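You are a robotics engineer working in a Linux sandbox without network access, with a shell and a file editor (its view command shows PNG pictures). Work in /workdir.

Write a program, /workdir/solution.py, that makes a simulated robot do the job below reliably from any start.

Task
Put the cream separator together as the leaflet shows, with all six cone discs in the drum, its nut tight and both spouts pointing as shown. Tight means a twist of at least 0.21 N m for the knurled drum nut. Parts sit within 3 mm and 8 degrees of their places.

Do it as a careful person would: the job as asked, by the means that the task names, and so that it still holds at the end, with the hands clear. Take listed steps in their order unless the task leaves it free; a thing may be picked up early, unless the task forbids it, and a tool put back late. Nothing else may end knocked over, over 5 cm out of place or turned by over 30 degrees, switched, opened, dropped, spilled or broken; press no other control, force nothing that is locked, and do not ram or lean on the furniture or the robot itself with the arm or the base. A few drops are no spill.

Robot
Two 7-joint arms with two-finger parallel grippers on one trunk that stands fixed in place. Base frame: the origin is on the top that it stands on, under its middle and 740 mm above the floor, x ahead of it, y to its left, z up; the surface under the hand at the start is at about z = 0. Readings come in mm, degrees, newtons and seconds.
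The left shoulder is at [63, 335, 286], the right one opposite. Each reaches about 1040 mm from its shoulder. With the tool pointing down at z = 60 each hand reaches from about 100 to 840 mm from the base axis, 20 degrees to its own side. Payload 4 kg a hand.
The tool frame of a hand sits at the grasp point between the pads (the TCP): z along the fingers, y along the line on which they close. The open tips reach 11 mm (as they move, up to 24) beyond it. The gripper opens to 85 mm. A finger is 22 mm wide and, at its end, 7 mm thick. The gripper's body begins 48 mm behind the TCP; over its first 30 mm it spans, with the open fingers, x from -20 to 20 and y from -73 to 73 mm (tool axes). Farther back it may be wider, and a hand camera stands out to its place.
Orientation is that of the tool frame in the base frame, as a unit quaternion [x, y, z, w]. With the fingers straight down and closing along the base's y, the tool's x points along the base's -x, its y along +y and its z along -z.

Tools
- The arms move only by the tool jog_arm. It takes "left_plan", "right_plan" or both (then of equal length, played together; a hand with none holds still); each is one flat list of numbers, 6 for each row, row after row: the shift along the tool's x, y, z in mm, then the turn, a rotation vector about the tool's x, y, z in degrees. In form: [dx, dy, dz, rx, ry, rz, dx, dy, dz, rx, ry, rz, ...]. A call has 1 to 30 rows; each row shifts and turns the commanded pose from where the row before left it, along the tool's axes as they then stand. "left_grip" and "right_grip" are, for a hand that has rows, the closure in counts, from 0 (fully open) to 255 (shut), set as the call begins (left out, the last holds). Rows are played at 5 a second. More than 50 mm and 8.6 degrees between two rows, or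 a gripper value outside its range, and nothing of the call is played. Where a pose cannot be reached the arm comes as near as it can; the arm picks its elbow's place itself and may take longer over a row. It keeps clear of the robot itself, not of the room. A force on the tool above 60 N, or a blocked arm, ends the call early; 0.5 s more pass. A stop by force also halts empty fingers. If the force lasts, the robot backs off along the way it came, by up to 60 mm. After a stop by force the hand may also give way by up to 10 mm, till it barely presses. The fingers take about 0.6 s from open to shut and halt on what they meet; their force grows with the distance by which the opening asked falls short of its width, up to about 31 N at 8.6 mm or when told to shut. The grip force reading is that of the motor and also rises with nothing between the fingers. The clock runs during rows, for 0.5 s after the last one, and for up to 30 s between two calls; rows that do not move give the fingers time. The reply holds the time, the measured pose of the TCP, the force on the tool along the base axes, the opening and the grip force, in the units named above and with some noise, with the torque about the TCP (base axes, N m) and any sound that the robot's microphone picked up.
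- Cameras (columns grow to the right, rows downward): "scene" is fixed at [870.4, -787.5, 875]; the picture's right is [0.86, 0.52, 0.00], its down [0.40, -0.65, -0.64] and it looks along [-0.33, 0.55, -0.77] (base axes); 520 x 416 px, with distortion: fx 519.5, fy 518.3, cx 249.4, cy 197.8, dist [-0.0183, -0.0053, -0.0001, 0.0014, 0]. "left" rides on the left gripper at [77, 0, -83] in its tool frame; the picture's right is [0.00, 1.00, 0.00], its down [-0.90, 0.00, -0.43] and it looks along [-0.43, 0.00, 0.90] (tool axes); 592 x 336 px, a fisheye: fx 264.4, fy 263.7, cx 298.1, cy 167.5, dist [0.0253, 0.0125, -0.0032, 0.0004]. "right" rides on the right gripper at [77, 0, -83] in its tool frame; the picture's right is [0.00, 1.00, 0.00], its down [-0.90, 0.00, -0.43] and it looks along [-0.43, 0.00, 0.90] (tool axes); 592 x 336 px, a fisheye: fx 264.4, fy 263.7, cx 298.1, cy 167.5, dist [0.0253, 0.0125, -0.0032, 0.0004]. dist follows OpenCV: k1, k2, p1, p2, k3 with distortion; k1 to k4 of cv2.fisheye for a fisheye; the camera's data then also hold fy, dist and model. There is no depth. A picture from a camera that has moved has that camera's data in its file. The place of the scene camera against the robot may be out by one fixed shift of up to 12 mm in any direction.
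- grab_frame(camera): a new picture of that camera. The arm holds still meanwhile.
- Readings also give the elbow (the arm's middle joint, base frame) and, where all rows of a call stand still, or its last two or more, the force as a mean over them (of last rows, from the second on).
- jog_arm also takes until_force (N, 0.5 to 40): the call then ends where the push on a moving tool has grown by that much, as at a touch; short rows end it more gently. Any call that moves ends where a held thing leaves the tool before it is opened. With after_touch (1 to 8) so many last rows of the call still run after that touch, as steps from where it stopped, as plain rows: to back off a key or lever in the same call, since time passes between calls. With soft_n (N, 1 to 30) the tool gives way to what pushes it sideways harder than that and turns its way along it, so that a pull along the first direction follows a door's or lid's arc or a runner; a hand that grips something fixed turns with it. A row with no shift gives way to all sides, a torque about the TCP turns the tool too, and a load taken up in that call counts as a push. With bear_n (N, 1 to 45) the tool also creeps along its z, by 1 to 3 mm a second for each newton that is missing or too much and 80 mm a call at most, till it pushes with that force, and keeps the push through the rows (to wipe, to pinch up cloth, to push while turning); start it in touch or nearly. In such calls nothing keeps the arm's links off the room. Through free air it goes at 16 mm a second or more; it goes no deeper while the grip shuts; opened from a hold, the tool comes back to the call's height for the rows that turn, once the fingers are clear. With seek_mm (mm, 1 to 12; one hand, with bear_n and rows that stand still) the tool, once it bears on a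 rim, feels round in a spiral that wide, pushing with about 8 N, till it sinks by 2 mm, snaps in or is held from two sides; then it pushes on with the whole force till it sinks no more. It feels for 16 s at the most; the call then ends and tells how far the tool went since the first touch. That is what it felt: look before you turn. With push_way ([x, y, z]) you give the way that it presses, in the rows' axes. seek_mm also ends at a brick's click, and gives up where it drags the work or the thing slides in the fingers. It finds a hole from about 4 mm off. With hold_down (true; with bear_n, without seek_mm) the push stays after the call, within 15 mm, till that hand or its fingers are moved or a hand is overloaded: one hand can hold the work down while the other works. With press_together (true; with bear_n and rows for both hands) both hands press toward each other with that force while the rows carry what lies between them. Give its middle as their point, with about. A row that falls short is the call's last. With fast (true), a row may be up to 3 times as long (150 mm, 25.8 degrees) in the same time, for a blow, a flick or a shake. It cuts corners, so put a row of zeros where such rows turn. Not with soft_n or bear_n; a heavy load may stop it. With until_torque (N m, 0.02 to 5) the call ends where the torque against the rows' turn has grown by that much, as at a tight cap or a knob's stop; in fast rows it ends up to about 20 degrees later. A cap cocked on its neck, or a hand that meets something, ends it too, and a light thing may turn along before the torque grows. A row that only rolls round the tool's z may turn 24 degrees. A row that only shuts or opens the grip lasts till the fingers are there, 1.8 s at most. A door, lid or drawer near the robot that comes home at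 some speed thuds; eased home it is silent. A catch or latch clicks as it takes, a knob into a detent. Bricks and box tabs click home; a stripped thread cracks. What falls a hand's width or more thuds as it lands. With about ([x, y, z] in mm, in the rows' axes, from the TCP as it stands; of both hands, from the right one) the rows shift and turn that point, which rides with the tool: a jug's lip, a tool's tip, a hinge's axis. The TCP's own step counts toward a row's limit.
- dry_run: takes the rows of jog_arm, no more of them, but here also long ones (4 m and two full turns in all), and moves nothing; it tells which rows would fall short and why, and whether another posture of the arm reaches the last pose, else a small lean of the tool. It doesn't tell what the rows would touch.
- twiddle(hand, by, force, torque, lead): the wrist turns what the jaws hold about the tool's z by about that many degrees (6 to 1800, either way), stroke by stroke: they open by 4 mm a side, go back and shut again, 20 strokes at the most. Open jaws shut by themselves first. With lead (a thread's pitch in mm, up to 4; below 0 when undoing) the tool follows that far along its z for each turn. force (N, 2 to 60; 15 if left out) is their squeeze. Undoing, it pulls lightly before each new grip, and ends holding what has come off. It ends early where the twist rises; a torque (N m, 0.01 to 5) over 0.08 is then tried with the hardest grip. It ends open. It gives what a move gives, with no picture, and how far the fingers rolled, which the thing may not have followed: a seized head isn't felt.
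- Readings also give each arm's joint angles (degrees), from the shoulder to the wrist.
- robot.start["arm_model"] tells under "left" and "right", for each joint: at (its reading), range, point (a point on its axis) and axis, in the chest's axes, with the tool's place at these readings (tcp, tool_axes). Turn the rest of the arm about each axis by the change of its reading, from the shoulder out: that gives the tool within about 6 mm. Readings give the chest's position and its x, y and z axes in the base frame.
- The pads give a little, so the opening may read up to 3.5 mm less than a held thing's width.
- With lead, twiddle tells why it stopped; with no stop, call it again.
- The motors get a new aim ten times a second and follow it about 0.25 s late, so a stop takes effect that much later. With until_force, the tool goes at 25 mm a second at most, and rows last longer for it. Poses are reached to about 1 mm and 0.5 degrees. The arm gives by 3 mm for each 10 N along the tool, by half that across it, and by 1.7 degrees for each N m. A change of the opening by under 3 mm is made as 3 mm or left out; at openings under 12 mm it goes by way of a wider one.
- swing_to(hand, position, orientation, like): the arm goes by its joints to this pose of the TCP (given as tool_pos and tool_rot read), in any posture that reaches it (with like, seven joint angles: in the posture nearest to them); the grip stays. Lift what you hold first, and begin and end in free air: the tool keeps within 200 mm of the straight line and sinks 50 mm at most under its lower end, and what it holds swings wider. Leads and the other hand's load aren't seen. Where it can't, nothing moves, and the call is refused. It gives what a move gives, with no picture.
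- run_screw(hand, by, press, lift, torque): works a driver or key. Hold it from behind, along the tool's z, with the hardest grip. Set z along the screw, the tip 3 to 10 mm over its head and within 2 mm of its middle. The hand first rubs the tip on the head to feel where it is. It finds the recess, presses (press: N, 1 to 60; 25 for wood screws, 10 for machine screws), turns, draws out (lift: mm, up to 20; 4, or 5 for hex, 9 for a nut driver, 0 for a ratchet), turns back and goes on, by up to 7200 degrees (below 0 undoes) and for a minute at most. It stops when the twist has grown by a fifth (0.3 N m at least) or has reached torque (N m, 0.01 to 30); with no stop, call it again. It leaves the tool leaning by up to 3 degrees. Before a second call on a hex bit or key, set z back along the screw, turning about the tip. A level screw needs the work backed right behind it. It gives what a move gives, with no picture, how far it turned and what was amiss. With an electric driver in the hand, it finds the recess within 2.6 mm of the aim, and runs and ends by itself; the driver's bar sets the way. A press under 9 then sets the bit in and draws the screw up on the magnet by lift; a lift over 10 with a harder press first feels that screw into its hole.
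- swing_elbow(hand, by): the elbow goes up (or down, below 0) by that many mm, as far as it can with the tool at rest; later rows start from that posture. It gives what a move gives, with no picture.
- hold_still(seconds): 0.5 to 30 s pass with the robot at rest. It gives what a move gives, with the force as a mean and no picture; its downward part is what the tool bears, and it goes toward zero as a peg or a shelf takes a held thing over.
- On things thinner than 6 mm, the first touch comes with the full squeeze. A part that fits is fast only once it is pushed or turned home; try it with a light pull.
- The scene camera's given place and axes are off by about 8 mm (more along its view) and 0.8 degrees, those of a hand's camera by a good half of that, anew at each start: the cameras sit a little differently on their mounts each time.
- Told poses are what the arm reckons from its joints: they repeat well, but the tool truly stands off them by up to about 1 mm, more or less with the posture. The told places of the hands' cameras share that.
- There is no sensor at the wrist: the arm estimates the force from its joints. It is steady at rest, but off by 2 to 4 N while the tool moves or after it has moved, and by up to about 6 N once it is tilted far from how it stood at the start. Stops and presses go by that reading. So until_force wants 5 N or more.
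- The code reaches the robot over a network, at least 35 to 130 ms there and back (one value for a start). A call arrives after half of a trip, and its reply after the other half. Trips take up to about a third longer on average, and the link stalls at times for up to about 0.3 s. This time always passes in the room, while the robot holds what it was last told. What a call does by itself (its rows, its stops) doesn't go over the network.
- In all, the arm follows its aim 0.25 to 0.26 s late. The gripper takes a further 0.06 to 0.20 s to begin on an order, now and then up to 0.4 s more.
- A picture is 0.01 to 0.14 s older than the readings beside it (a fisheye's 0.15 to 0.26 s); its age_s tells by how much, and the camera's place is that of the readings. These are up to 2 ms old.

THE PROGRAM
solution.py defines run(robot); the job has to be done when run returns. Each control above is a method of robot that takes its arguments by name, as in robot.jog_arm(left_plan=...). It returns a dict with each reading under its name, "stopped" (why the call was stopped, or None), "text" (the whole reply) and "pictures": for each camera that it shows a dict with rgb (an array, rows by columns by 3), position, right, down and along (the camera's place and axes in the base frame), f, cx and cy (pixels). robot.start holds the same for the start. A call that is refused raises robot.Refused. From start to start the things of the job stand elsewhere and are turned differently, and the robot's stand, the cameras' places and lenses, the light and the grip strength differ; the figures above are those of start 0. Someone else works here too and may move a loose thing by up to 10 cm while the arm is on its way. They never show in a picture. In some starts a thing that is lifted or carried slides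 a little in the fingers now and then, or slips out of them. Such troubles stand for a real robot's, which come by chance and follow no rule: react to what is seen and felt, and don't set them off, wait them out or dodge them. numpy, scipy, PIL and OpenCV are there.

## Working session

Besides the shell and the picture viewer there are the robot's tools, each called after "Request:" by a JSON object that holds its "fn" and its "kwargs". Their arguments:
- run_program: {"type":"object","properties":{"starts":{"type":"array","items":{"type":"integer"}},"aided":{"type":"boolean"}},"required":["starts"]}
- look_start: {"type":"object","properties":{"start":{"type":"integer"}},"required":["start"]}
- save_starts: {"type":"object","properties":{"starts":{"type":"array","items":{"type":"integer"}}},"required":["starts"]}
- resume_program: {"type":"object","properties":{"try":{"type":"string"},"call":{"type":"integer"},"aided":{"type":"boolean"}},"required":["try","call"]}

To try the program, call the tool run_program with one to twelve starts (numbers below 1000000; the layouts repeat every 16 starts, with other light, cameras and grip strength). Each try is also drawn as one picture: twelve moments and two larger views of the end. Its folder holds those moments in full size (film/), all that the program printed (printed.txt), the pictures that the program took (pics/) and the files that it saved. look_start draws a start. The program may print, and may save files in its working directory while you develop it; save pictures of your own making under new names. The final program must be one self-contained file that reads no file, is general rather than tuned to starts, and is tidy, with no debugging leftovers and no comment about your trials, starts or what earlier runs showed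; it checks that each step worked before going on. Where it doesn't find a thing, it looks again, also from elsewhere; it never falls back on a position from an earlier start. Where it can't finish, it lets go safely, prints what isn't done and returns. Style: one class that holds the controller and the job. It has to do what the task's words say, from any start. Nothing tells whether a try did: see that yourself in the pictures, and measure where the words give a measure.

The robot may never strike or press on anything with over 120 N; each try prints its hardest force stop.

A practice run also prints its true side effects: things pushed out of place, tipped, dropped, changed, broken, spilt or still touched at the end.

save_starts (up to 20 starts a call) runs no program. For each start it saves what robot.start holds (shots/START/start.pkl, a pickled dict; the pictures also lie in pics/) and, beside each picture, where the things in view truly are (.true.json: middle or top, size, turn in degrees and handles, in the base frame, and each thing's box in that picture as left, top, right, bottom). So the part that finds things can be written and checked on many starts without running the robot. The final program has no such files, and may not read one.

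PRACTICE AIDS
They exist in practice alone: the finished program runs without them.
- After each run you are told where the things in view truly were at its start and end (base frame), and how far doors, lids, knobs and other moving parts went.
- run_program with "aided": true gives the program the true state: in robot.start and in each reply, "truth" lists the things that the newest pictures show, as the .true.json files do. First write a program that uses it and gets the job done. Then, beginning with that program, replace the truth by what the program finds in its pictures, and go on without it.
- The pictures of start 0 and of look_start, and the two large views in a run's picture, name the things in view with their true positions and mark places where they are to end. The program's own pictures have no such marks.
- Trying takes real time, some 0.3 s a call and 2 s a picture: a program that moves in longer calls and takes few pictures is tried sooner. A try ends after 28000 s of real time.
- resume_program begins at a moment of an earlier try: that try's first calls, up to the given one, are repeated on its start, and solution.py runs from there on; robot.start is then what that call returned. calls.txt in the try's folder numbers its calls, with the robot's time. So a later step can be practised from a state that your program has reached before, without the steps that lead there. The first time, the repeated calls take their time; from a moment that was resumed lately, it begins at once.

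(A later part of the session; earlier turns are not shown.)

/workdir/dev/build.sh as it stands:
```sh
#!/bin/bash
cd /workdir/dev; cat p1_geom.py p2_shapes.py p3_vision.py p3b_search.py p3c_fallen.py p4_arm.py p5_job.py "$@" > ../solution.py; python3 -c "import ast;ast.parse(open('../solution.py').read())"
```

```bash
cd /workdir/dev; ./build.sh; awk 'length>100 {print FILENAME": "FNR": "$0}' ../solution.py; wc -l ../solution.py; ls; ls ../runs | tail -30
```

```text
../solution.py: 1613:             self.travel(shift(foot - 25 * heading(middle) + 195 * Z) @ pointing_down(middle + turned))
2342 ../solution.py
base.py
build.sh
cam.py
drops.py
e1.py
e10.py
e11.py
e12.py
e13.py
e14.py
e15.py
e16.py
e17.py
e18.py
e19.py
e2.py
e20.py
e21.py
e22.py
e23.py
e3.py
e4.py
e5.py
e6.py
e7.py
e8.py
e9.py
ed.py
fitgeo.py
g_crank.py
g_drum.py
g_left.py
g_plinth.py
g_rest.py
g_stand.py
hunts.pkl
hunts.py
hunts2.pkl
lab.py
lg.sh
lh.sh
mock.py
mock2.py
mont.py
mount4_l.npy
mount4_r.npy
mounts.pkl
offcal.py
old
ov.py
p1_geom.py
p2_shapes.py
p3_vision.py
p3b_search.py
p3c_fallen.py
p4_arm.py
p5_job.py
pc.py
prof.py
pt.py
pv.py
r_all.py
r_res.py
r_res2.py
res.sh
same.py
same.sh
sv.py
t1.py
t10.py
t11.py
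t12.py
t13.py
t14.py
t15.py
t16.py
t17.py
t2.py
t20.py
t21.py
t22.py
t23.py
t24.py
t25.py
t26.py
t27.py
t28.py
t29.py
t3.py
t30.py
t31.py
t32.py
t33.py
t34.py
t35.py
t36.py
t37.py
t38.py
t39.py
t4.py
t40.py
t41.py
t5.py
t50.py
t51.py
t52.py
t53.py
t6.py
t7.py
t8.py
t9.py
tb.py
tidy1.py
tidy2.py
world0.pkl
world1.pkl
world11.pkl
world12.pkl
world15.pkl
world2.pkl
world3.pkl
world4.pkl
world5.pkl
world6.pkl
world7.pkl
world9.pkl
wv.py
x_base.py
x_debug.py
050_start134
050_start135
050_start136
050_start137
051_start132
052_start133
053_start138
053_start139
053_start140
053_start141
053_start142
053_start143
053_start144
053_start145
053_start146
053_start147
053_start148
053_start149
054_start150
054_start151
054_start152
054_start153
054_start154
054_start155
054_start156
054_start157
054_start158
054_start159
054_start160
054_start161
```

```bash
cd /workdir/dev; cat p4_arm.py
```

```text
# ---------------------------------------------------------------------------------- the arms

HANDS = ('right', 'left')
OTHER = {'right': 'left', 'left': 'right'}
SIDE = {'right': -1, 'left': 1}
SHOULDER = {hand: np.array([62, 335 * SIDE[hand], 286.0]) for hand in HANDS}
UPPER_ARM, FOREARM, HAND = 421, 314, 310
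WIDEST, MM_PER_COUNT = 85.3, 0.3345
PARKED = {hand: shift(470, SIDE[hand] * 450, 300) @ pointing_down(0) for hand in HANDS}
PARKED_JOINTS = {hand: [-16 * SIDE[hand], 22, 0, 80, 0, 78, -16 * SIDE[hand]] for hand in HANDS}
FELL_SHORT = ('out of reach', 'would meet', 'was blocked', 'leant on')


def elbow_for(hand, tool):
    """The highest place of the elbow for a tool pose, and the wrist's place."""
    wrist = tool[:3, 3] - HAND * tool[:3, 2]
    span = wrist - SHOULDER[hand]
    length = norm(span)
    along = min((length ** 2 + UPPER_ARM ** 2 - FOREARM ** 2) / (2 * length), UPPER_ARM)
    upward = unit(Z - span * span[2] / length ** 2)
    return (SHOULDER[hand] + along * span / length + np.sqrt(UPPER_ARM ** 2 - along ** 2) * upward,
            wrist)


def slack(hand, tool):
    """How far the arm stays within its limits at a tool pose, roughly in degrees."""
    elbow, wrist = elbow_for(hand, tool)
    length = norm(wrist - SHOULDER[hand])
    forearm = (wrist - elbow) @ tool[:3, :3]
    bend = angle_between(forearm, Z)
    twisted = abs(bearing(forearm)) if tool[2, 2] < -0.75 else 0
    from_trunk = max(wrist[0], abs(wrist[1]) - 100) - 170
    from_other_arm = min(SIDE[hand] * wrist[1], SIDE[hand] * tool[1, 3]) + 250
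    return min(min(724 - length, length - 260, from_trunk, from_other_arm) / 2,
               113 - bend, bend - 12, 160 - twisted)


def twist(hand, tool):
    """How far the wrist is twisted. Under a steep lean, much twist lowers the elbow."""
    elbow, wrist = elbow_for(hand, tool)
    return abs(bearing((wrist - elbow) @ tool[:3, :3]))


def lean_of(tool):
    return angle_between(tool[:3, 2], -Z)


def outward(hand, place):
    """The bearing of a place from the shoulder: the yaw at which the wrist is least twisted."""
    return bearing(place - SHOULDER[hand])


def within_reach(hand, tool, limit):
    """The tool's pose, drawn into the arm's range by up to limit if it lies beyond."""
    for _ in range(limit // 3):
        if slack(hand, tool) > 0:
            break
        toward = SHOULDER[hand] + 480 * heading(outward(hand, tool[:3, 3])) - tool[:3, 3]
        tool = shift(3 * unit(toward * (1, 1, 0))) @ tool
    return tool


def straight_way(hand, start, goal, step):
    """Poses from start to goal, one for each row; the wrist turns the way round that it can."""
    def coordinates(tool):
        lean = swing(-Z, tool[:3, 2])
        middle = outward(hand, elbow_for(hand, tool)[1])
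        yaw = bearing((turn(-lean) @ tool)[:3, 0])
        return np.r_[tool[:3, 3], lean, middle + wrap(yaw - middle)]

    first = coordinates(start)
    change = coordinates(goal) - first
    turning = norm(change[3:6]) + abs(change[6])
    count = max(1, int(np.ceil(max(norm(change[:3]) / step, turning / 8.2))))
    return [shift(c[:3]) @ turn(c[3:6]) @ pointing_down(c[6])
            for c in first + np.outer(np.arange(1, count + 1) / count, change)]


def way_over(hand, start, goal, heights, points):
    """Poses that lead the tool, and the points that ride with it, over a height map to the goal."""
    way = [start, *straight_way(hand, start, goal, 44)]
    needed = np.array([pose[2, 3] + 22 - headroom(heights, pose, points) for pose in way])
    needed = np.maximum(needed, np.maximum(np.r_[needed[1:], 0], np.r_[0, needed[:-1]]))
    needed = np.maximum(needed, [pose[2, 3] for pose in way])
    levels = np.minimum(np.maximum.accumulate(needed), np.maximum.accumulate(needed[::-1])[::-1])
    way = [within_reach(hand, raised(pose, level - pose[2, 3]), 12)
           for pose, level in zip(way, levels)]
    if np.abs(way[-1] - goal).max() > 0.01:
        way.append(goal)
    return way[1:] if levels[0] < start[2, 3] + 1 else way


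def is_passable(hand, way):
    return all(slack(hand, pose) > -2 for pose in way)


def can_get_to(hand, tool, heights):
    """Whether an open hand can come to a pose from its parking place, and so go back too."""
    return is_passable(hand, way_over(hand, PARKED[hand], tool, heights, hand_points(85)))


def rows_along(poses):
    return [np.r_[change[:3, 3], rotation_vector(change)]
            for change in (inverse(a) @ b for a, b in zip(poses, poses[1:]))]


def rolls(angle):
    """Rows that turn the tool about its own axis."""
    count = int(abs(angle) // 20) + 1
    return [np.r_[0, 0, 0, 0, 0, angle / count]] * count


def arm_room(heights, hand, tool):
    """How far the underside of the upper arm and the forearm stays above a height map."""
    elbow, wrist = elbow_for(hand, tool)
    upper, lower = np.linspace(SHOULDER[hand], elbow, 24)[4:], np.linspace(elbow, wrist, 12)
    return headroom(heights, shift(-58 * Z), np.vstack([upper, lower]))


def opened(grip, play=12):
    """An opening of the fingers that leaves a gripped part so much play."""
    return min(grip.width + play, WIDEST)


def hand_boxes(opening):
    """Boxes round one half of the hand, camera and wrist: two corners and a spacing of points."""
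    tip, half = tip_reach(opening), opening / 2
    return [((-11, half, tip - 12), (11, half + 7, tip), 5),
            ((-14, half, tip - 30), (14, half + 15, tip - 12), 9),
            ((-20, half, -48), (20, half + 28, tip - 30), 13),
            ((-20, 0, -78), (20, 50 + 0.27 * opening, -48), 14),
            ((40, 0, -100), (92, 15, -66), 15),
            ((-40, 0, -100), (40, 40, -78), 16), ((-44, 0, -310), (44, 44, -140), 30)]


@functools.lru_cache(32)
def hand_points(opening):
    """Points all over the hand, in the tool's frame."""
    boxes = ([np.linspace(a, b, int((b - a) / step) + 2) for a, b in zip(low, high)]
             for low, high, step in hand_boxes(opening))
    points = np.vstack([np.stack(np.meshgrid(*axes), -1).reshape(-1, 3) for axes in boxes])
    return np.vstack([points, points * (1, -1, 1)])


def fouls(opening, points, margin=0):
    """Whether the hand, coming in along its fingers, meets one of these points in its frame."""
    points = np.c_[points[:, 0], np.abs(points[:, 1]), points[:, 2]]
    return any(((points[:, :2] + margin > low[:2]).all(1) & (points - margin < high).all(1)).any()
               for low, high, _ in hand_boxes(opening))


def hands_clash(between, held_width, openings):
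    """Whether a hand that comes in and shuts meets the other one, which then opens and leaves.

    between: the pose of the hand that comes, in the other one's frame.
    """
    holding = apply(inverse(between), hand_points(held_width))
    come = apply(between, hand_points(min(openings)))
    return (any(fouls(opening, holding, 3) for opening in openings)
            or any(fouls(held_width + play, come, 3) for play in (0, 12)))
```

```bash
cd /workdir/dev; sed -n 1,520p p5_job.py
```

```text
# ---------------------------------------------------------------------------------- the job

def grip_of(width, tips, leans=(0,), wall=0, slant=0, spacing=15, to_seat=True, awkward=0, swivel=3,
            press=0, at=0):
    """A way to grip a part: the width between the fingers, and the height of their tips on it.

    leans: by how much the hand may lean. wall, slant: the radius and slope of a pinched wall.
    spacing: the angle between grasps. to_seat: whether the fingers have room at the seat.
    swivel: by how much a picture may find the part turned between the pads.
    press: by how much the tips may press on the top that the part lies on.
    at: how far along the part's x the gripped piece stands.
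    """
    return SimpleNamespace(**locals())


def rescue_grip(width, height, **more):
    """A grip from any side on a fallen part, at this height on it."""
    return grip_of(width, height, **{'leans': range(-170, 181, 10), 'to_seat': False, **more})


def step_of(kind, height, entry, *grips, yaw=None, drop=0, proud=0, leeway=2.5):
    """One step of the leaflet, in which a part goes on from above.

    height: that of its seat on the stand. entry: how far above that it meets what guides it.
    yaw: its turn against the stand, if that matters. drop: how far above its seat it is let go.
    proud: how far above its seat it stays till it is screwed down.
    leeway: how far from its seat it may seem to be afterwards.
    """
    return SimpleNamespace(
        kind=kind, seat=shift(0, 0, height) @ turn(Z * (yaw or 0)), way=-Z, entry=entry,
        grips=grips, round=yaw is None, drop=drop, proud=proud, leeway=leeway)


LEANS = (0, 8, -8, 16, -16, 24, -24)
LEAFLET = [
    changed(step_of('crank', 0, 32, grip_of(7.9, 21, (28, 22, 34)), yaw=0),
            seat=shift(50, 0, 74.4) @ turn(Y * 90), way=-X),
    step_of('drum bottom', 111.7, 12, grip_of(16, 57, LEANS)),
    step_of('sealing ring', 127.7, 68, grip_of(56, -8, spacing=30), grip_of(56, -4, awkward=8),
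            grip_of(56, -0.5, awkward=16, press=2.5), drop=9.5),
    *(step_of('cone disc', 132 + 4.55 * k, 63 - 4.55 * k, grip_of(48, -3),
              grip_of(48, -1, awkward=16, press=3), drop=max(5 - 4 * k, 1.5), leeway=4)
      for k in range(6)),
    step_of('drum hood', 131.7, 63, grip_of(58.2, 10, LEANS[:5])),
    step_of('drum nut', 181, 14, grip_of(28.2, 2, (0, 11, -11, 22, -22, 33, -33), spacing=5),
            proud=8.1),
    step_of('skim milk spout', 99.6, 95, grip_of(79.4, 62.5),
            grip_of(8.9, 54, LEANS, wall=39.2, to_seat=False), yaw=230),
    step_of('cream spout', 161.6, 33, grip_of(8.9, 29, LEANS[:5], wall=39.2),
            grip_of(79.4, 36.5, awkward=8), yaw=310),
    step_of('float chamber', 197.6, 6, grip_of(8.9, 24, LEANS, wall=39.2),
            grip_of(79.4, 36.5, awkward=8)),
    step_of('float', 209.3, 31, grip_of(11.4, 15, LEANS)),
    step_of('milk tank', 233.6, 6, grip_of(5.5, 60, LEANS[:5], wall=69.4, slant=6.3)),
    step_of('tap', 245.3, 18, grip_of(21.6, 77, LEANS, swivel=0.1)),
]
BY_THE_SKIRT = rescue_grip(5, 3.5, wall=41.6)
BY_THE_LIP = rescue_grip(8.9, 35, wall=39.2)
BY_BOTH_ENDS = rescue_grip(41.6, 20.8, wall=31, slant=90)
RESCUE_GRIPS = {
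    'crank': [rescue_grip(21.4, 54, at=54)],
    'drum bottom': [rescue_grip(58, 12), rescue_grip(16, 44)],
    'cone disc': [rescue_grip(48, 0.9)],
    'drum hood': [rescue_grip(58.2, 14)],
    'drum nut': [rescue_grip(28.2, 8, leans=range(-50, 51, 5), to_seat=True),
                 rescue_grip(28.2, 6, leans=range(-90, 91, 10))],
    'skim milk spout': [rescue_grip(67.6, 33.8, wall=31, slant=90), rescue_grip(8.9, 61, wall=39.2),
                        rescue_grip(5, 7, wall=41.6)],
    'cream spout': [BY_BOTH_ENDS, BY_THE_LIP, BY_THE_SKIRT],
    'float chamber': [BY_BOTH_ENDS, BY_THE_LIP, BY_THE_SKIRT],
    'float': [rescue_grip(44, 6.5), rescue_grip(11.4, 21)],
    'milk tank': [rescue_grip(5.5, 75, wall=71.1, slant=6.3), BY_THE_SKIRT],
    'tap': [rescue_grip(21.6, 84, leans=range(-55, 56, 5), to_seat=True),
            *(rescue_grip(9.4, height) for height in (52, 36, 26, 16)), rescue_grip(21.6, 84)],
}
LOOSE_PARTS = ('skim milk spout', 'cream spout', 'milk tank', 'float chamber', 'crank', 'float',
               'drum hood', 'drum bottom', 'drum nut')
TOURS = [[*(('left', 610, y, 0) for y in (80, 250, 420)),
          *(('right', 610, y, 0) for y in (-600, -430, -260, -90))],
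         [('right', 500, -200, -90), ('right', 500, -330, 90), ('right', 500, -520, 90),
          ('left', 500, 150, 90), ('left', 500, 330, -90)]]
DOUBTFUL, SURE, CLEAR = 0.3, 0.46, 0.6  # scores of a fit to a picture
TOLL = 0.007  # what a fit loses for each mm that it lies from where it is expected
NO_WAY = -100  # the merit of a grip with which a part cannot be put on
DRUM_RADIUS = 29
NUT_PITCH, NUT_STROKE, NUT_TORQUE = 1.5, 260, 0.3
DRAG = 60  # how far a part is drawn out of a corner
TAP_ROCKS = 4  # seconds for which the tap may rock in its socket
STEEPEST = 50  # the hand's greatest lean over the table
MEETING = np.array([420, 0, 450])  # where one hand passes a part to the other
SECOND_AIMS = np.array([(0, 0), (0, 0), (1.3, 0), (-1.3, 0), (0, 1.1), (0, -1.1),
                        (1.8, 1.5), (-1.8, -1.5), (1.8, -1.5), (-1.8, 1.5)])


def crank_grasp(lean):
    """The tool's pose in the crank's frame for a pinch of its arm, close to the hub."""
    lying = shift(0, 0, 20.9) @ turn(Z * 180) @ turn(X * 90)
    corner = shift(-23.5, 0, -5) @ pointing_down(0) @ turn(-Y * lean)
    return lying @ corner @ shift(-11, 0, -tip_reach(7.9))


def sides_of(grip):
    return (-1, 1) if grip.wall else (0,)


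def pinch_of(grip, side, height):
    """The pose, in a part's frame, of fingertips that point down on it at this height."""
    return shift(0, side * grip.wall, height) @ turn(-X * side * grip.slant) @ pointing_down(0)


def grasps(step):
    """The ways to hold a part that stands: each a grip, the tool's pose and the direction from
    which the hand comes, both in the part's frame, and how awkward it is."""
    for grip in step.grips:
        behind = shift(0, 0, -tip_reach(grip.width))
        for lean in grip.leans:
            if step.kind == 'crank':
                yield grip, crank_grasp(lean), Y, abs(lean - grip.leans[0])
                continue
            aside = np.sign(lean) * min(abs(lean) / 3, 4)
            tips = grip.tips + (11 - abs(aside)) * np.sin(np.radians(abs(lean)))
            for side, spin in itertools.product(sides_of(grip), range(-165, 195, grip.spacing)):
                pipe_hidden, pipe_in_the_way = abs(spin) > 105, side and abs(spin + 90 * side) < 40
                if step.round or not (pipe_hidden or pipe_in_the_way):
                    pinch = turn(Z * spin) @ pinch_of(grip, side, tips) @ turn(Y * lean)
                    yield grip, pinch @ shift(aside, 0, 0) @ behind, Z, abs(lean) + grip.awkward


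def rescue_grasps(kind, pose):
    """The ways to take a fallen part from above, just to get it off the table."""
    skin = skin_of(SHAPES[kind])[::3]
    for rank, grip in enumerate(RESCUE_GRIPS.get(kind, ())):
        spins = [shift(grip.at, 0, 0) @ turn(Z * spin) for spin in range(0, 360, 15)]
        for side, lean in itertools.product(sides_of(grip), grip.leans):
            pinch = pinch_of(grip, side, grip.tips) @ turn(Y * lean)
            for spin, aside, depth in itertools.product(spins, (-5, 0, 5), (3, 7)):
                grasp = spin @ pinch @ shift(aside, 0, depth - tip_reach(grip.width))
                _, closing, along = (pose @ grasp)[2, :3]
                if along < -0.64 and abs(closing) < 0.3:
                    points = apply(inverse(grasp), skin)
                    if not any(fouls(opened(grip, play), points) for play in (3, 9, 18)):
                        askew = lean_of(pose @ grasp) / 3 + 10 * abs(closing) + abs(aside)
                        yield grip, grasp, -grasp[:3, 2], 30 + 6 * rank + askew - depth


def stood_back(hand, tool):
    """A tool pose, drawn back from a meeting of the hands and toward the hand's own side."""
    return shift(0, SIDE[hand] * 80, 0) @ tool @ shift(0, 0, -80)


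def meeting_poses(kind, tools):
    """Poses of a part at which both hands, at these tool poses on it, come from their own sides."""
    across = tools['right'][:3, 2] - tools['left'][:3, 2]
    centred = turn(swing(unit(across), Y)) @ shift(-(tools['right'] + tools['left'])[:3, 3] / 2)
    weight_at = middle_of(kind, np.eye(4))
    for roll, pitch in itertools.product((0, 20, -20), range(0, 360, 15)):
        pose = shift(MEETING) @ turn(X * roll) @ turn(Y * pitch) @ centred
        hands = [(hand, pose @ tool) for hand, tool in tools.items()]
        if all(tool[2, 2] < 0.1 for _, tool in hands):
            ease = min(min(slack(hand, tool), slack(hand, stood_back(hand, tool)),
                           (115 - twist(hand, tool)) / 2, 20) for hand, tool in hands)
            lever = sum(abs(np.cross(apply(pose, weight_at) - tool[:3, 3], Z) @ tool[:3, 1])
                        for _, tool in hands)
            if ease > 0:
                yield pose, ease - lever / 8 - abs(roll) / 10


def ways_to_leave(load):
    """Attitudes in which a held part can be left on the table, and whether it is meant to lie so.

    Where the hand can't lean far enough for that, the part is left to topple.
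    """
    if load.kind == 'tap':
        lying = [turn(X * 85) @ turn(Z * spin) for spin in range(0, 360, 10)]
        yield resting('tap', min(lying, key=lambda pose: lean_of(pose @ inverse(load.held)))), False
    meant = turn(X * 90 * (load.kind == 'crank'))
    lean = swing(-Z, (meant @ inverse(load.held))[:3, 2])
    for limit in (45, 0):
        excess = max(norm(lean) - limit, 0)
        yield resting(load.kind, turn(-unit(lean) * excess) @ meant), not excess


def misfit(step, pose):
    """How far a part, in the stand's frame, is from its seat in mm; 1.6 degrees count as one."""
    skin, off = skin_of(SHAPES[step.kind]), inverse(step.seat) @ pose
    middle = (skin.min(0) + skin.max(0)) / 2
    angle = tilt_of(off) if step.round else norm(rotation_vector(off))
    return max(norm(apply(off, middle) - middle), angle / 1.6)


class Assembler:
    """Drives both arms and puts the separator together."""

    def __init__(self, robot):
        self.robot, self.state = robot, robot.start
        self.mount = dict.fromkeys(HANDS, MOUNT)
        self.offset = dict.fromkeys(HANDS, np.zeros(3))
        self.hand = 'left'
        self.stand = None
        self.things = []
        self.fitted = []
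        self.load = None
        self.released = None
        self.lost = None
        self.tried = []

    # ------------------------------------------------------------------ what is known

    def tool(self, hand=None):
        hand = hand or self.hand
        pose = shift(self.state[f'{hand}_tool_pos'] + self.offset[hand])
        pose[:3, :3] = Rotation.from_quat(self.state[f'{hand}_tool_rot']).as_matrix()
        return pose

    def opening(self):
        return self.state[f'{self.hand}_opening']

    def sag(self):
        """How far the elbow is below its highest place."""
        return elbow_for(self.hand, self.tool())[0][2] - self.state[f'{self.hand}_elbow'][2]

    def holds(self, grip):
        return max(grip.width - 5, 1.2) < self.opening() < grip.width + (4.5 if grip.wall else 2.5)

    def carries(self):
        return self.holds(self.load.grip) and not self.load.gone

    def known(self, kind):
        return next((thing for thing in self.things if thing.kind == kind), None)

    def remember(self, kind, pose):
        self.things.append(SimpleNamespace(kind=kind, pose=pose, fallen=False))

    def forget(self, thing):
        self.things = [other for other in self.things if other is not thing]

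    def lose(self, pose, release=None):
        """Notes about where the current part was lost, and how it would be held on its seat."""
        self.lost, self.released = SimpleNamespace(place=pose[:3, 3], release=release), None

    def machine(self):
        """The stand and the parts that are on it, as bodies."""
        if self.stand is None:
            return []
        return [(SHAPES['stand'], self.stand),
                *((SHAPES[part.kind], self.stand @ part.seat) for part in self.fitted)]

    def bodies(self, but=None, without=()):
        return self.machine() + [(SHAPES[thing.kind], thing.pose) for thing in self.things
                                 if thing is not but and thing.kind not in without]

    def current_step(self):
        return LEAFLET[min(len(self.fitted), len(LEAFLET) - 1)]

    def obstacles(self, margin):
        """The height map to keep above; a part that was let go or lost may be on its seat."""
        step, bodies = self.current_step(), self.bodies()
        if self.released or self.lost:
            bodies.append((SHAPES[step.kind], raised(self.stand @ step.seat, step.proud + 6)))
        return height_map(bodies, margin)

    def tops(self):
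        """The flat bodies that a part can stand on."""
        boards = [(SHAPES[thing.kind], thing.pose) for thing in self.things if thing.kind in BOARDS]
        return boards + [(shape[:1], pose) for shape, pose in self.machine()[:1]]

    def ground(self):
        return cv2.morphologyEx(height_map(self.tops(), 0), cv2.MORPH_CLOSE, np.ones((3, 3)))

    def heap(self):
        """The height map of all that a fallen part can lie on."""
        return height_map(self.bodies(without=['leaflet']), 0)

    # ------------------------------------------------------------------ moving

    def play(self, rows, opening=None, **options):
        """Plays the rows; tells whether they ran to their end."""
        if opening is not None:
            counts = round((WIDEST - opening) / MM_PER_COUNT)
            options[f'{self.hand}_grip'] = int(np.clip(counts, 0, 255))
        for first in range(0, len(rows), 30):
            options[f'{self.hand}_plan'] = np.ravel(rows[first:first + 30]).tolist()
            self.state = self.robot.jog_arm(**options)
            if self.load and 'left the tool' in (self.state['stopped'] or ''):
                self.load.gone = True
            if self.state['stopped'] or any(words in self.state['text'] for words in FELL_SHORT):
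                return False
        return True

    def move(self, *goals, step=45, rest=0, **options):
        poses = [self.tool()]
        for goal in goals:
            poses += straight_way(self.hand, poses[-1], goal, step)
        return self.play(rows_along(poses) + [np.zeros(6)] * rest, **options)

    def settle(self, goal):
        for _ in range(2):
            change = inverse(self.tool()) @ goal
            if norm(change[:3, 3]) < 0.7 and norm(rotation_vector(change)) < 0.6:
                break
            self.move(goal, step=20, rest=1)

    def push(self, goal, way, force):
        """Goes toward the goal till something resists; tells how far it stays short."""
        self.move(goal, step=5, until_force=force)
        return (goal - self.tool())[:3, 3] @ way

    def bear_down(self, force, rows, **options):
        down = -Z @ self.tool()[:3, :3]
        return self.play(rows, bear_n=force, push_way=down.tolist(), **options)

    def set_fingers(self, opening):
        self.play([np.zeros(6)], opening)

    def travel(self, goal, opening=None):
        """Takes the tool and its load to the goal, over everything on the way."""
        points = hand_points(self.opening())
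        if opening is not None:
            points = np.vstack([points, hand_points(opening)])
        if self.load:
            skin = skin_of(SHAPES[self.load.kind])[::5]
            points = np.vstack([points, apply(self.load.held, skin)])
        hand, heights = self.hand, self.obstacles(16)
        way = way_over(hand, self.tool(), goal, heights, points)
        if not is_passable(hand, way):
            round_about = way_over(hand, self.tool(), PARKED[hand], heights, points)
            round_about += way_over(hand, PARKED[hand], goal, heights, points)
            way = round_about if is_passable(hand, round_about) else way
        if not self.move(*way, step=49, rest=1, opening=opening):
            if self.load and self.load.gone:
                raise RuntimeError(f'the {self.load.kind} left the fingers')
            raise RuntimeError(f'the {hand} arm was stopped on its way')
        if self.sag() > 35:
            self.state = self.robot.swing_elbow(hand=hand, by=self.sag())

    def is_parked(self):
        return SIDE[self.hand] * self.tool()[1, 3] > 400 and self.tool()[2, 3] > 280

    def is_tangled(self):
        """Whether the arm has left the posture that all plans assume: elbow up, wrist bent down."""
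        joints = np.array(self.state[f'{self.hand}_joint angles'])
        return self.sag() > 35 or joints[5] < 0 or np.abs(joints).max() > 172

    def park(self):
        try:
            if not self.is_parked():
                self.travel(PARKED[self.hand])
        except RuntimeError:
            if 'out of reach' not in self.state['text']:
                raise
            self.unfold()

    def swing_to(self, pose):
        self.state = self.robot.swing_to(
            hand=self.hand, like=PARKED_JOINTS[self.hand],
            position=(pose[:3, 3] - self.offset[self.hand]).tolist(),
            orientation=Rotation.from_matrix(pose[:3, :3]).as_quat().tolist())

    def unfold(self):
        """Swings the arm to its parking place and posture, if need be with the wrist straight."""
        try:
            self.swing_to(PARKED[self.hand])
        except self.robot.Refused:
            tool = self.tool()
            wrist = apply(tool, -HAND * Z)
            bend = swing(tool[:3, 2], wrist - self.state[f'{self.hand}_elbow'])
            way = [turn(share * bend, wrist) @ tool for share in np.linspace(0, 0.85, 16)]
            self.play(rows_along(way))
            self.swing_to(self.tool())
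            self.swing_to(PARKED[self.hand])

    def use(self, hand):
        """Makes this the working hand, in a good posture and with the other one out of its way."""
        if hand != self.hand:
            self.park()
            self.hand = hand
        if self.is_tangled():
            self.park()
            self.unfold()

    def handiest(self, tools):
        """The hand that comes to its tool pose most easily; in doubt, the working one."""
        return max(HANDS, key=lambda hand: min(slack(hand, tools[hand]), 5) + (hand == self.hand))

    @contextlib.contextmanager
    def other_hand(self):
        """Lets the idle hand work for a while; the load stays where it is."""
        hand, load = self.hand, self.load
        self.hand, self.load = OTHER[hand], None
        try:
            yield
        finally:
            self.hand, self.load = hand, load

    # ------------------------------------------------------------------ seeing

    def look(self):
        picture = self.robot.grab_frame(camera=self.hand)['pictures'][self.hand]
        tool = told_pose(picture) @ inverse(MOUNT)
        tool[:3, 3] = self.tool()[:3, 3]
        return placed(make_view(picture, self.hand, self.opening()), tool, self.mount[self.hand])

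    def view_from(self, hand, tool):
        """A view from about this pose: higher or nearer if the things or the reach ask for it."""
        self.use(hand)
        heights, points = self.obstacles(20), hand_points(85)
        for _ in range(30):
            tool = raised(tool, max(25 - headroom(heights, tool, points), 0))
            if slack(hand, tool) > 0:
                self.travel(tool, WIDEST)
                break
            tool = within_reach(hand, tool, 12)
        return self.look()

    def tour(self, stations):
        return [self.view_from(hand, shift(x, y, 300) @ pointing_down(yaw))
                for hand, x, y, yaw in stations]

    def sightings(self, views, kind):
        """Where the views may show a thing, with the scores, the likeliest first."""
        free = np.ones(MAP_SIZE, bool)
        if kind not in FIXTURES:
            taken = height_map(self.bodies(without=['leaflet']), 6)
            free = cv2.morphologyEx(taken, cv2.MORPH_CLOSE, np.ones((9, 9))) <= 12
            free &= height_map([(SHAPES['leaflet'], self.known('leaflet').pose)], 14) == 0
        free[:60] = False
        ground, others, fits = self.ground(), self.bodies(without=BOARDS), []
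        for guess in candidates(layers_of(views, others), SHAPES[kind], attitudes(kind), free):
            guesses = [guess] if kind in FIXTURES else other_attitudes(views, kind, guess, others)
            fits.append(best_fit(views, kind, guesses, ground, others))
            if fits[-1][1] > CLEAR:
                break
        return ranked(fits)

    def views_round(self, place, height, turns, aside=0):
        """Views of a place from this height, at several turns of the wrist."""
        over = shift(*place[:2], height)
        hand = max(HANDS, key=lambda hand: min(slack(hand, over @ pointing_down(0)), 10)
                   + SIDE[hand] * (place[1] - self.stand[1, 3]) / 100)
        tools = [over @ pointing_down(outward(hand, place) + turned) for turned in turns]
        return [self.view_from(hand, tool @ shift(aside, 0, 0)) for tool in tools]

    def close_views(self, place):
        """Three views of a place from close by, from different sides on which little covers it."""
        heights, points, options = self.obstacles(20), hand_points(85), []
        around, bodies = place + grid((15, 15), (15, 15), (0, 1)), self.bodies(without=BOARDS)
        leans = [0 * Z, *(lean * heading(way) for lean in (16, 32) for way in range(0, 360, 30))]
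        for hand, lean, turned in itertools.product(HANDS, leans, range(-120, 121, 30)):
            level = shift(place) @ turn(lean) @ pointing_down(outward(hand, place) + turned)
            for back in range(130, 300, 20):
                tool = level @ shift(0, 0, -back)
                if headroom(heights, tool, points) > 25:
                    if slack(hand, tool) > 0 and twist(hand, tool) < 150 - norm(lean):
                        eye = (tool @ MOUNT)[:3, 3]
                        merit = -60 * hidden(around, eye, bodies).mean() - norm(lean) / 3 - back / 4
                        options.append((merit, hand, tool, eye - place))
                    break
        views = []

        def worth(option):
            merit, hand, _, side = option
            apart = [angle_between(side, view.pose[:3, 3] - place) for view in views]
            return merit + min([32, *apart]) + 6 * (hand == self.hand)

        for _ in range(3):
            for _, hand, tool, _ in sorted(options, key=worth, reverse=True):
                if can_get_to(hand, tool, heights):
                    views.append(self.view_from(hand, tool))
                    break
        return views or self.views_round(place, 250, (-90, 0, 90))

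    def spot(self, views, kind):
        """The pose of a thing if the views show it; doubtful sightings get a closer look."""
        for pose, score in self.sightings(views, kind):
            if DOUBTFUL < score < 0.55 and kind not in FIXTURES:
                closer = self.views_round(pose[:3, 3], 150, (-45, 45))
                others = self.bodies(without=BOARDS)
                guesses = [pose, *other_attitudes(closer, kind, pose, others)]
                pose, score = best_fit(closer, kind, guesses, self.ground(), others)
            if score > SURE:
                return pose
        return None

    def search(self, views, kind):
        """Looks for a thing that stands: in the views, then in new ones from all over."""
        for views in itertools.chain([views], map(self.tour, TOURS)):
            pose = self.spot(views, kind)
            if pose is not None:
                return pose
        raise LookupError(f'the {kind} is nowhere to be seen')

    def leads(self, views, kind, done):
        """Places, other than those that are done, where the views may show a fallen part."""
        others, supports = self.bodies(without=BOARDS), [self.ground(), self.heap()]
        covers, free = [(SHAPES['stand'][1:], self.stand), *others[1:]], np.ones(MAP_SIZE, bool)
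        free[:50] = free[-20:] = False
        layer, doubtful = layers_of(views, covers, self.tops()), []

        def is_new(pose):
            return all(norm((middle_of(kind, pose) - old)[:2]) > 12 for old in done)

        guesses = candidates(layer, main_body(kind), fallen_attitudes(kind), free)
        for guess in filter(is_new, guesses):
            nearest = nearest_views(views, guess, 3)
            pose, score = fit_anyhow(nearest, kind, middle_of(kind, guess), 18, supports, others)
            if score > CLEAR and is_new(pose):
                yield middle_of(kind, pose)
            elif score > DOUBTFUL:
                doubtful.append((pose, score))
        yield from (middle_of(kind, pose) for pose, _ in ranked(doubtful)[:3] if is_new(pose))

    def examine(self, kind, place, extent, support):
        """Fits a part, in whatever attitude, to three close views of a place."""
        views, others = self.close_views(place), self.bodies(without=BOARDS)
        pose, score = fit_anyhow(views, kind, place, extent, [support, self.heap()], others)
        level = rests(SHAPES[kind], pose, self.ground())[:2][-1]
        if gap(SHAPES[kind], pose, level) < 3:
            pose = refine(views, SHAPES[kind], level, FLAT, others, (3, 2))[0]
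```

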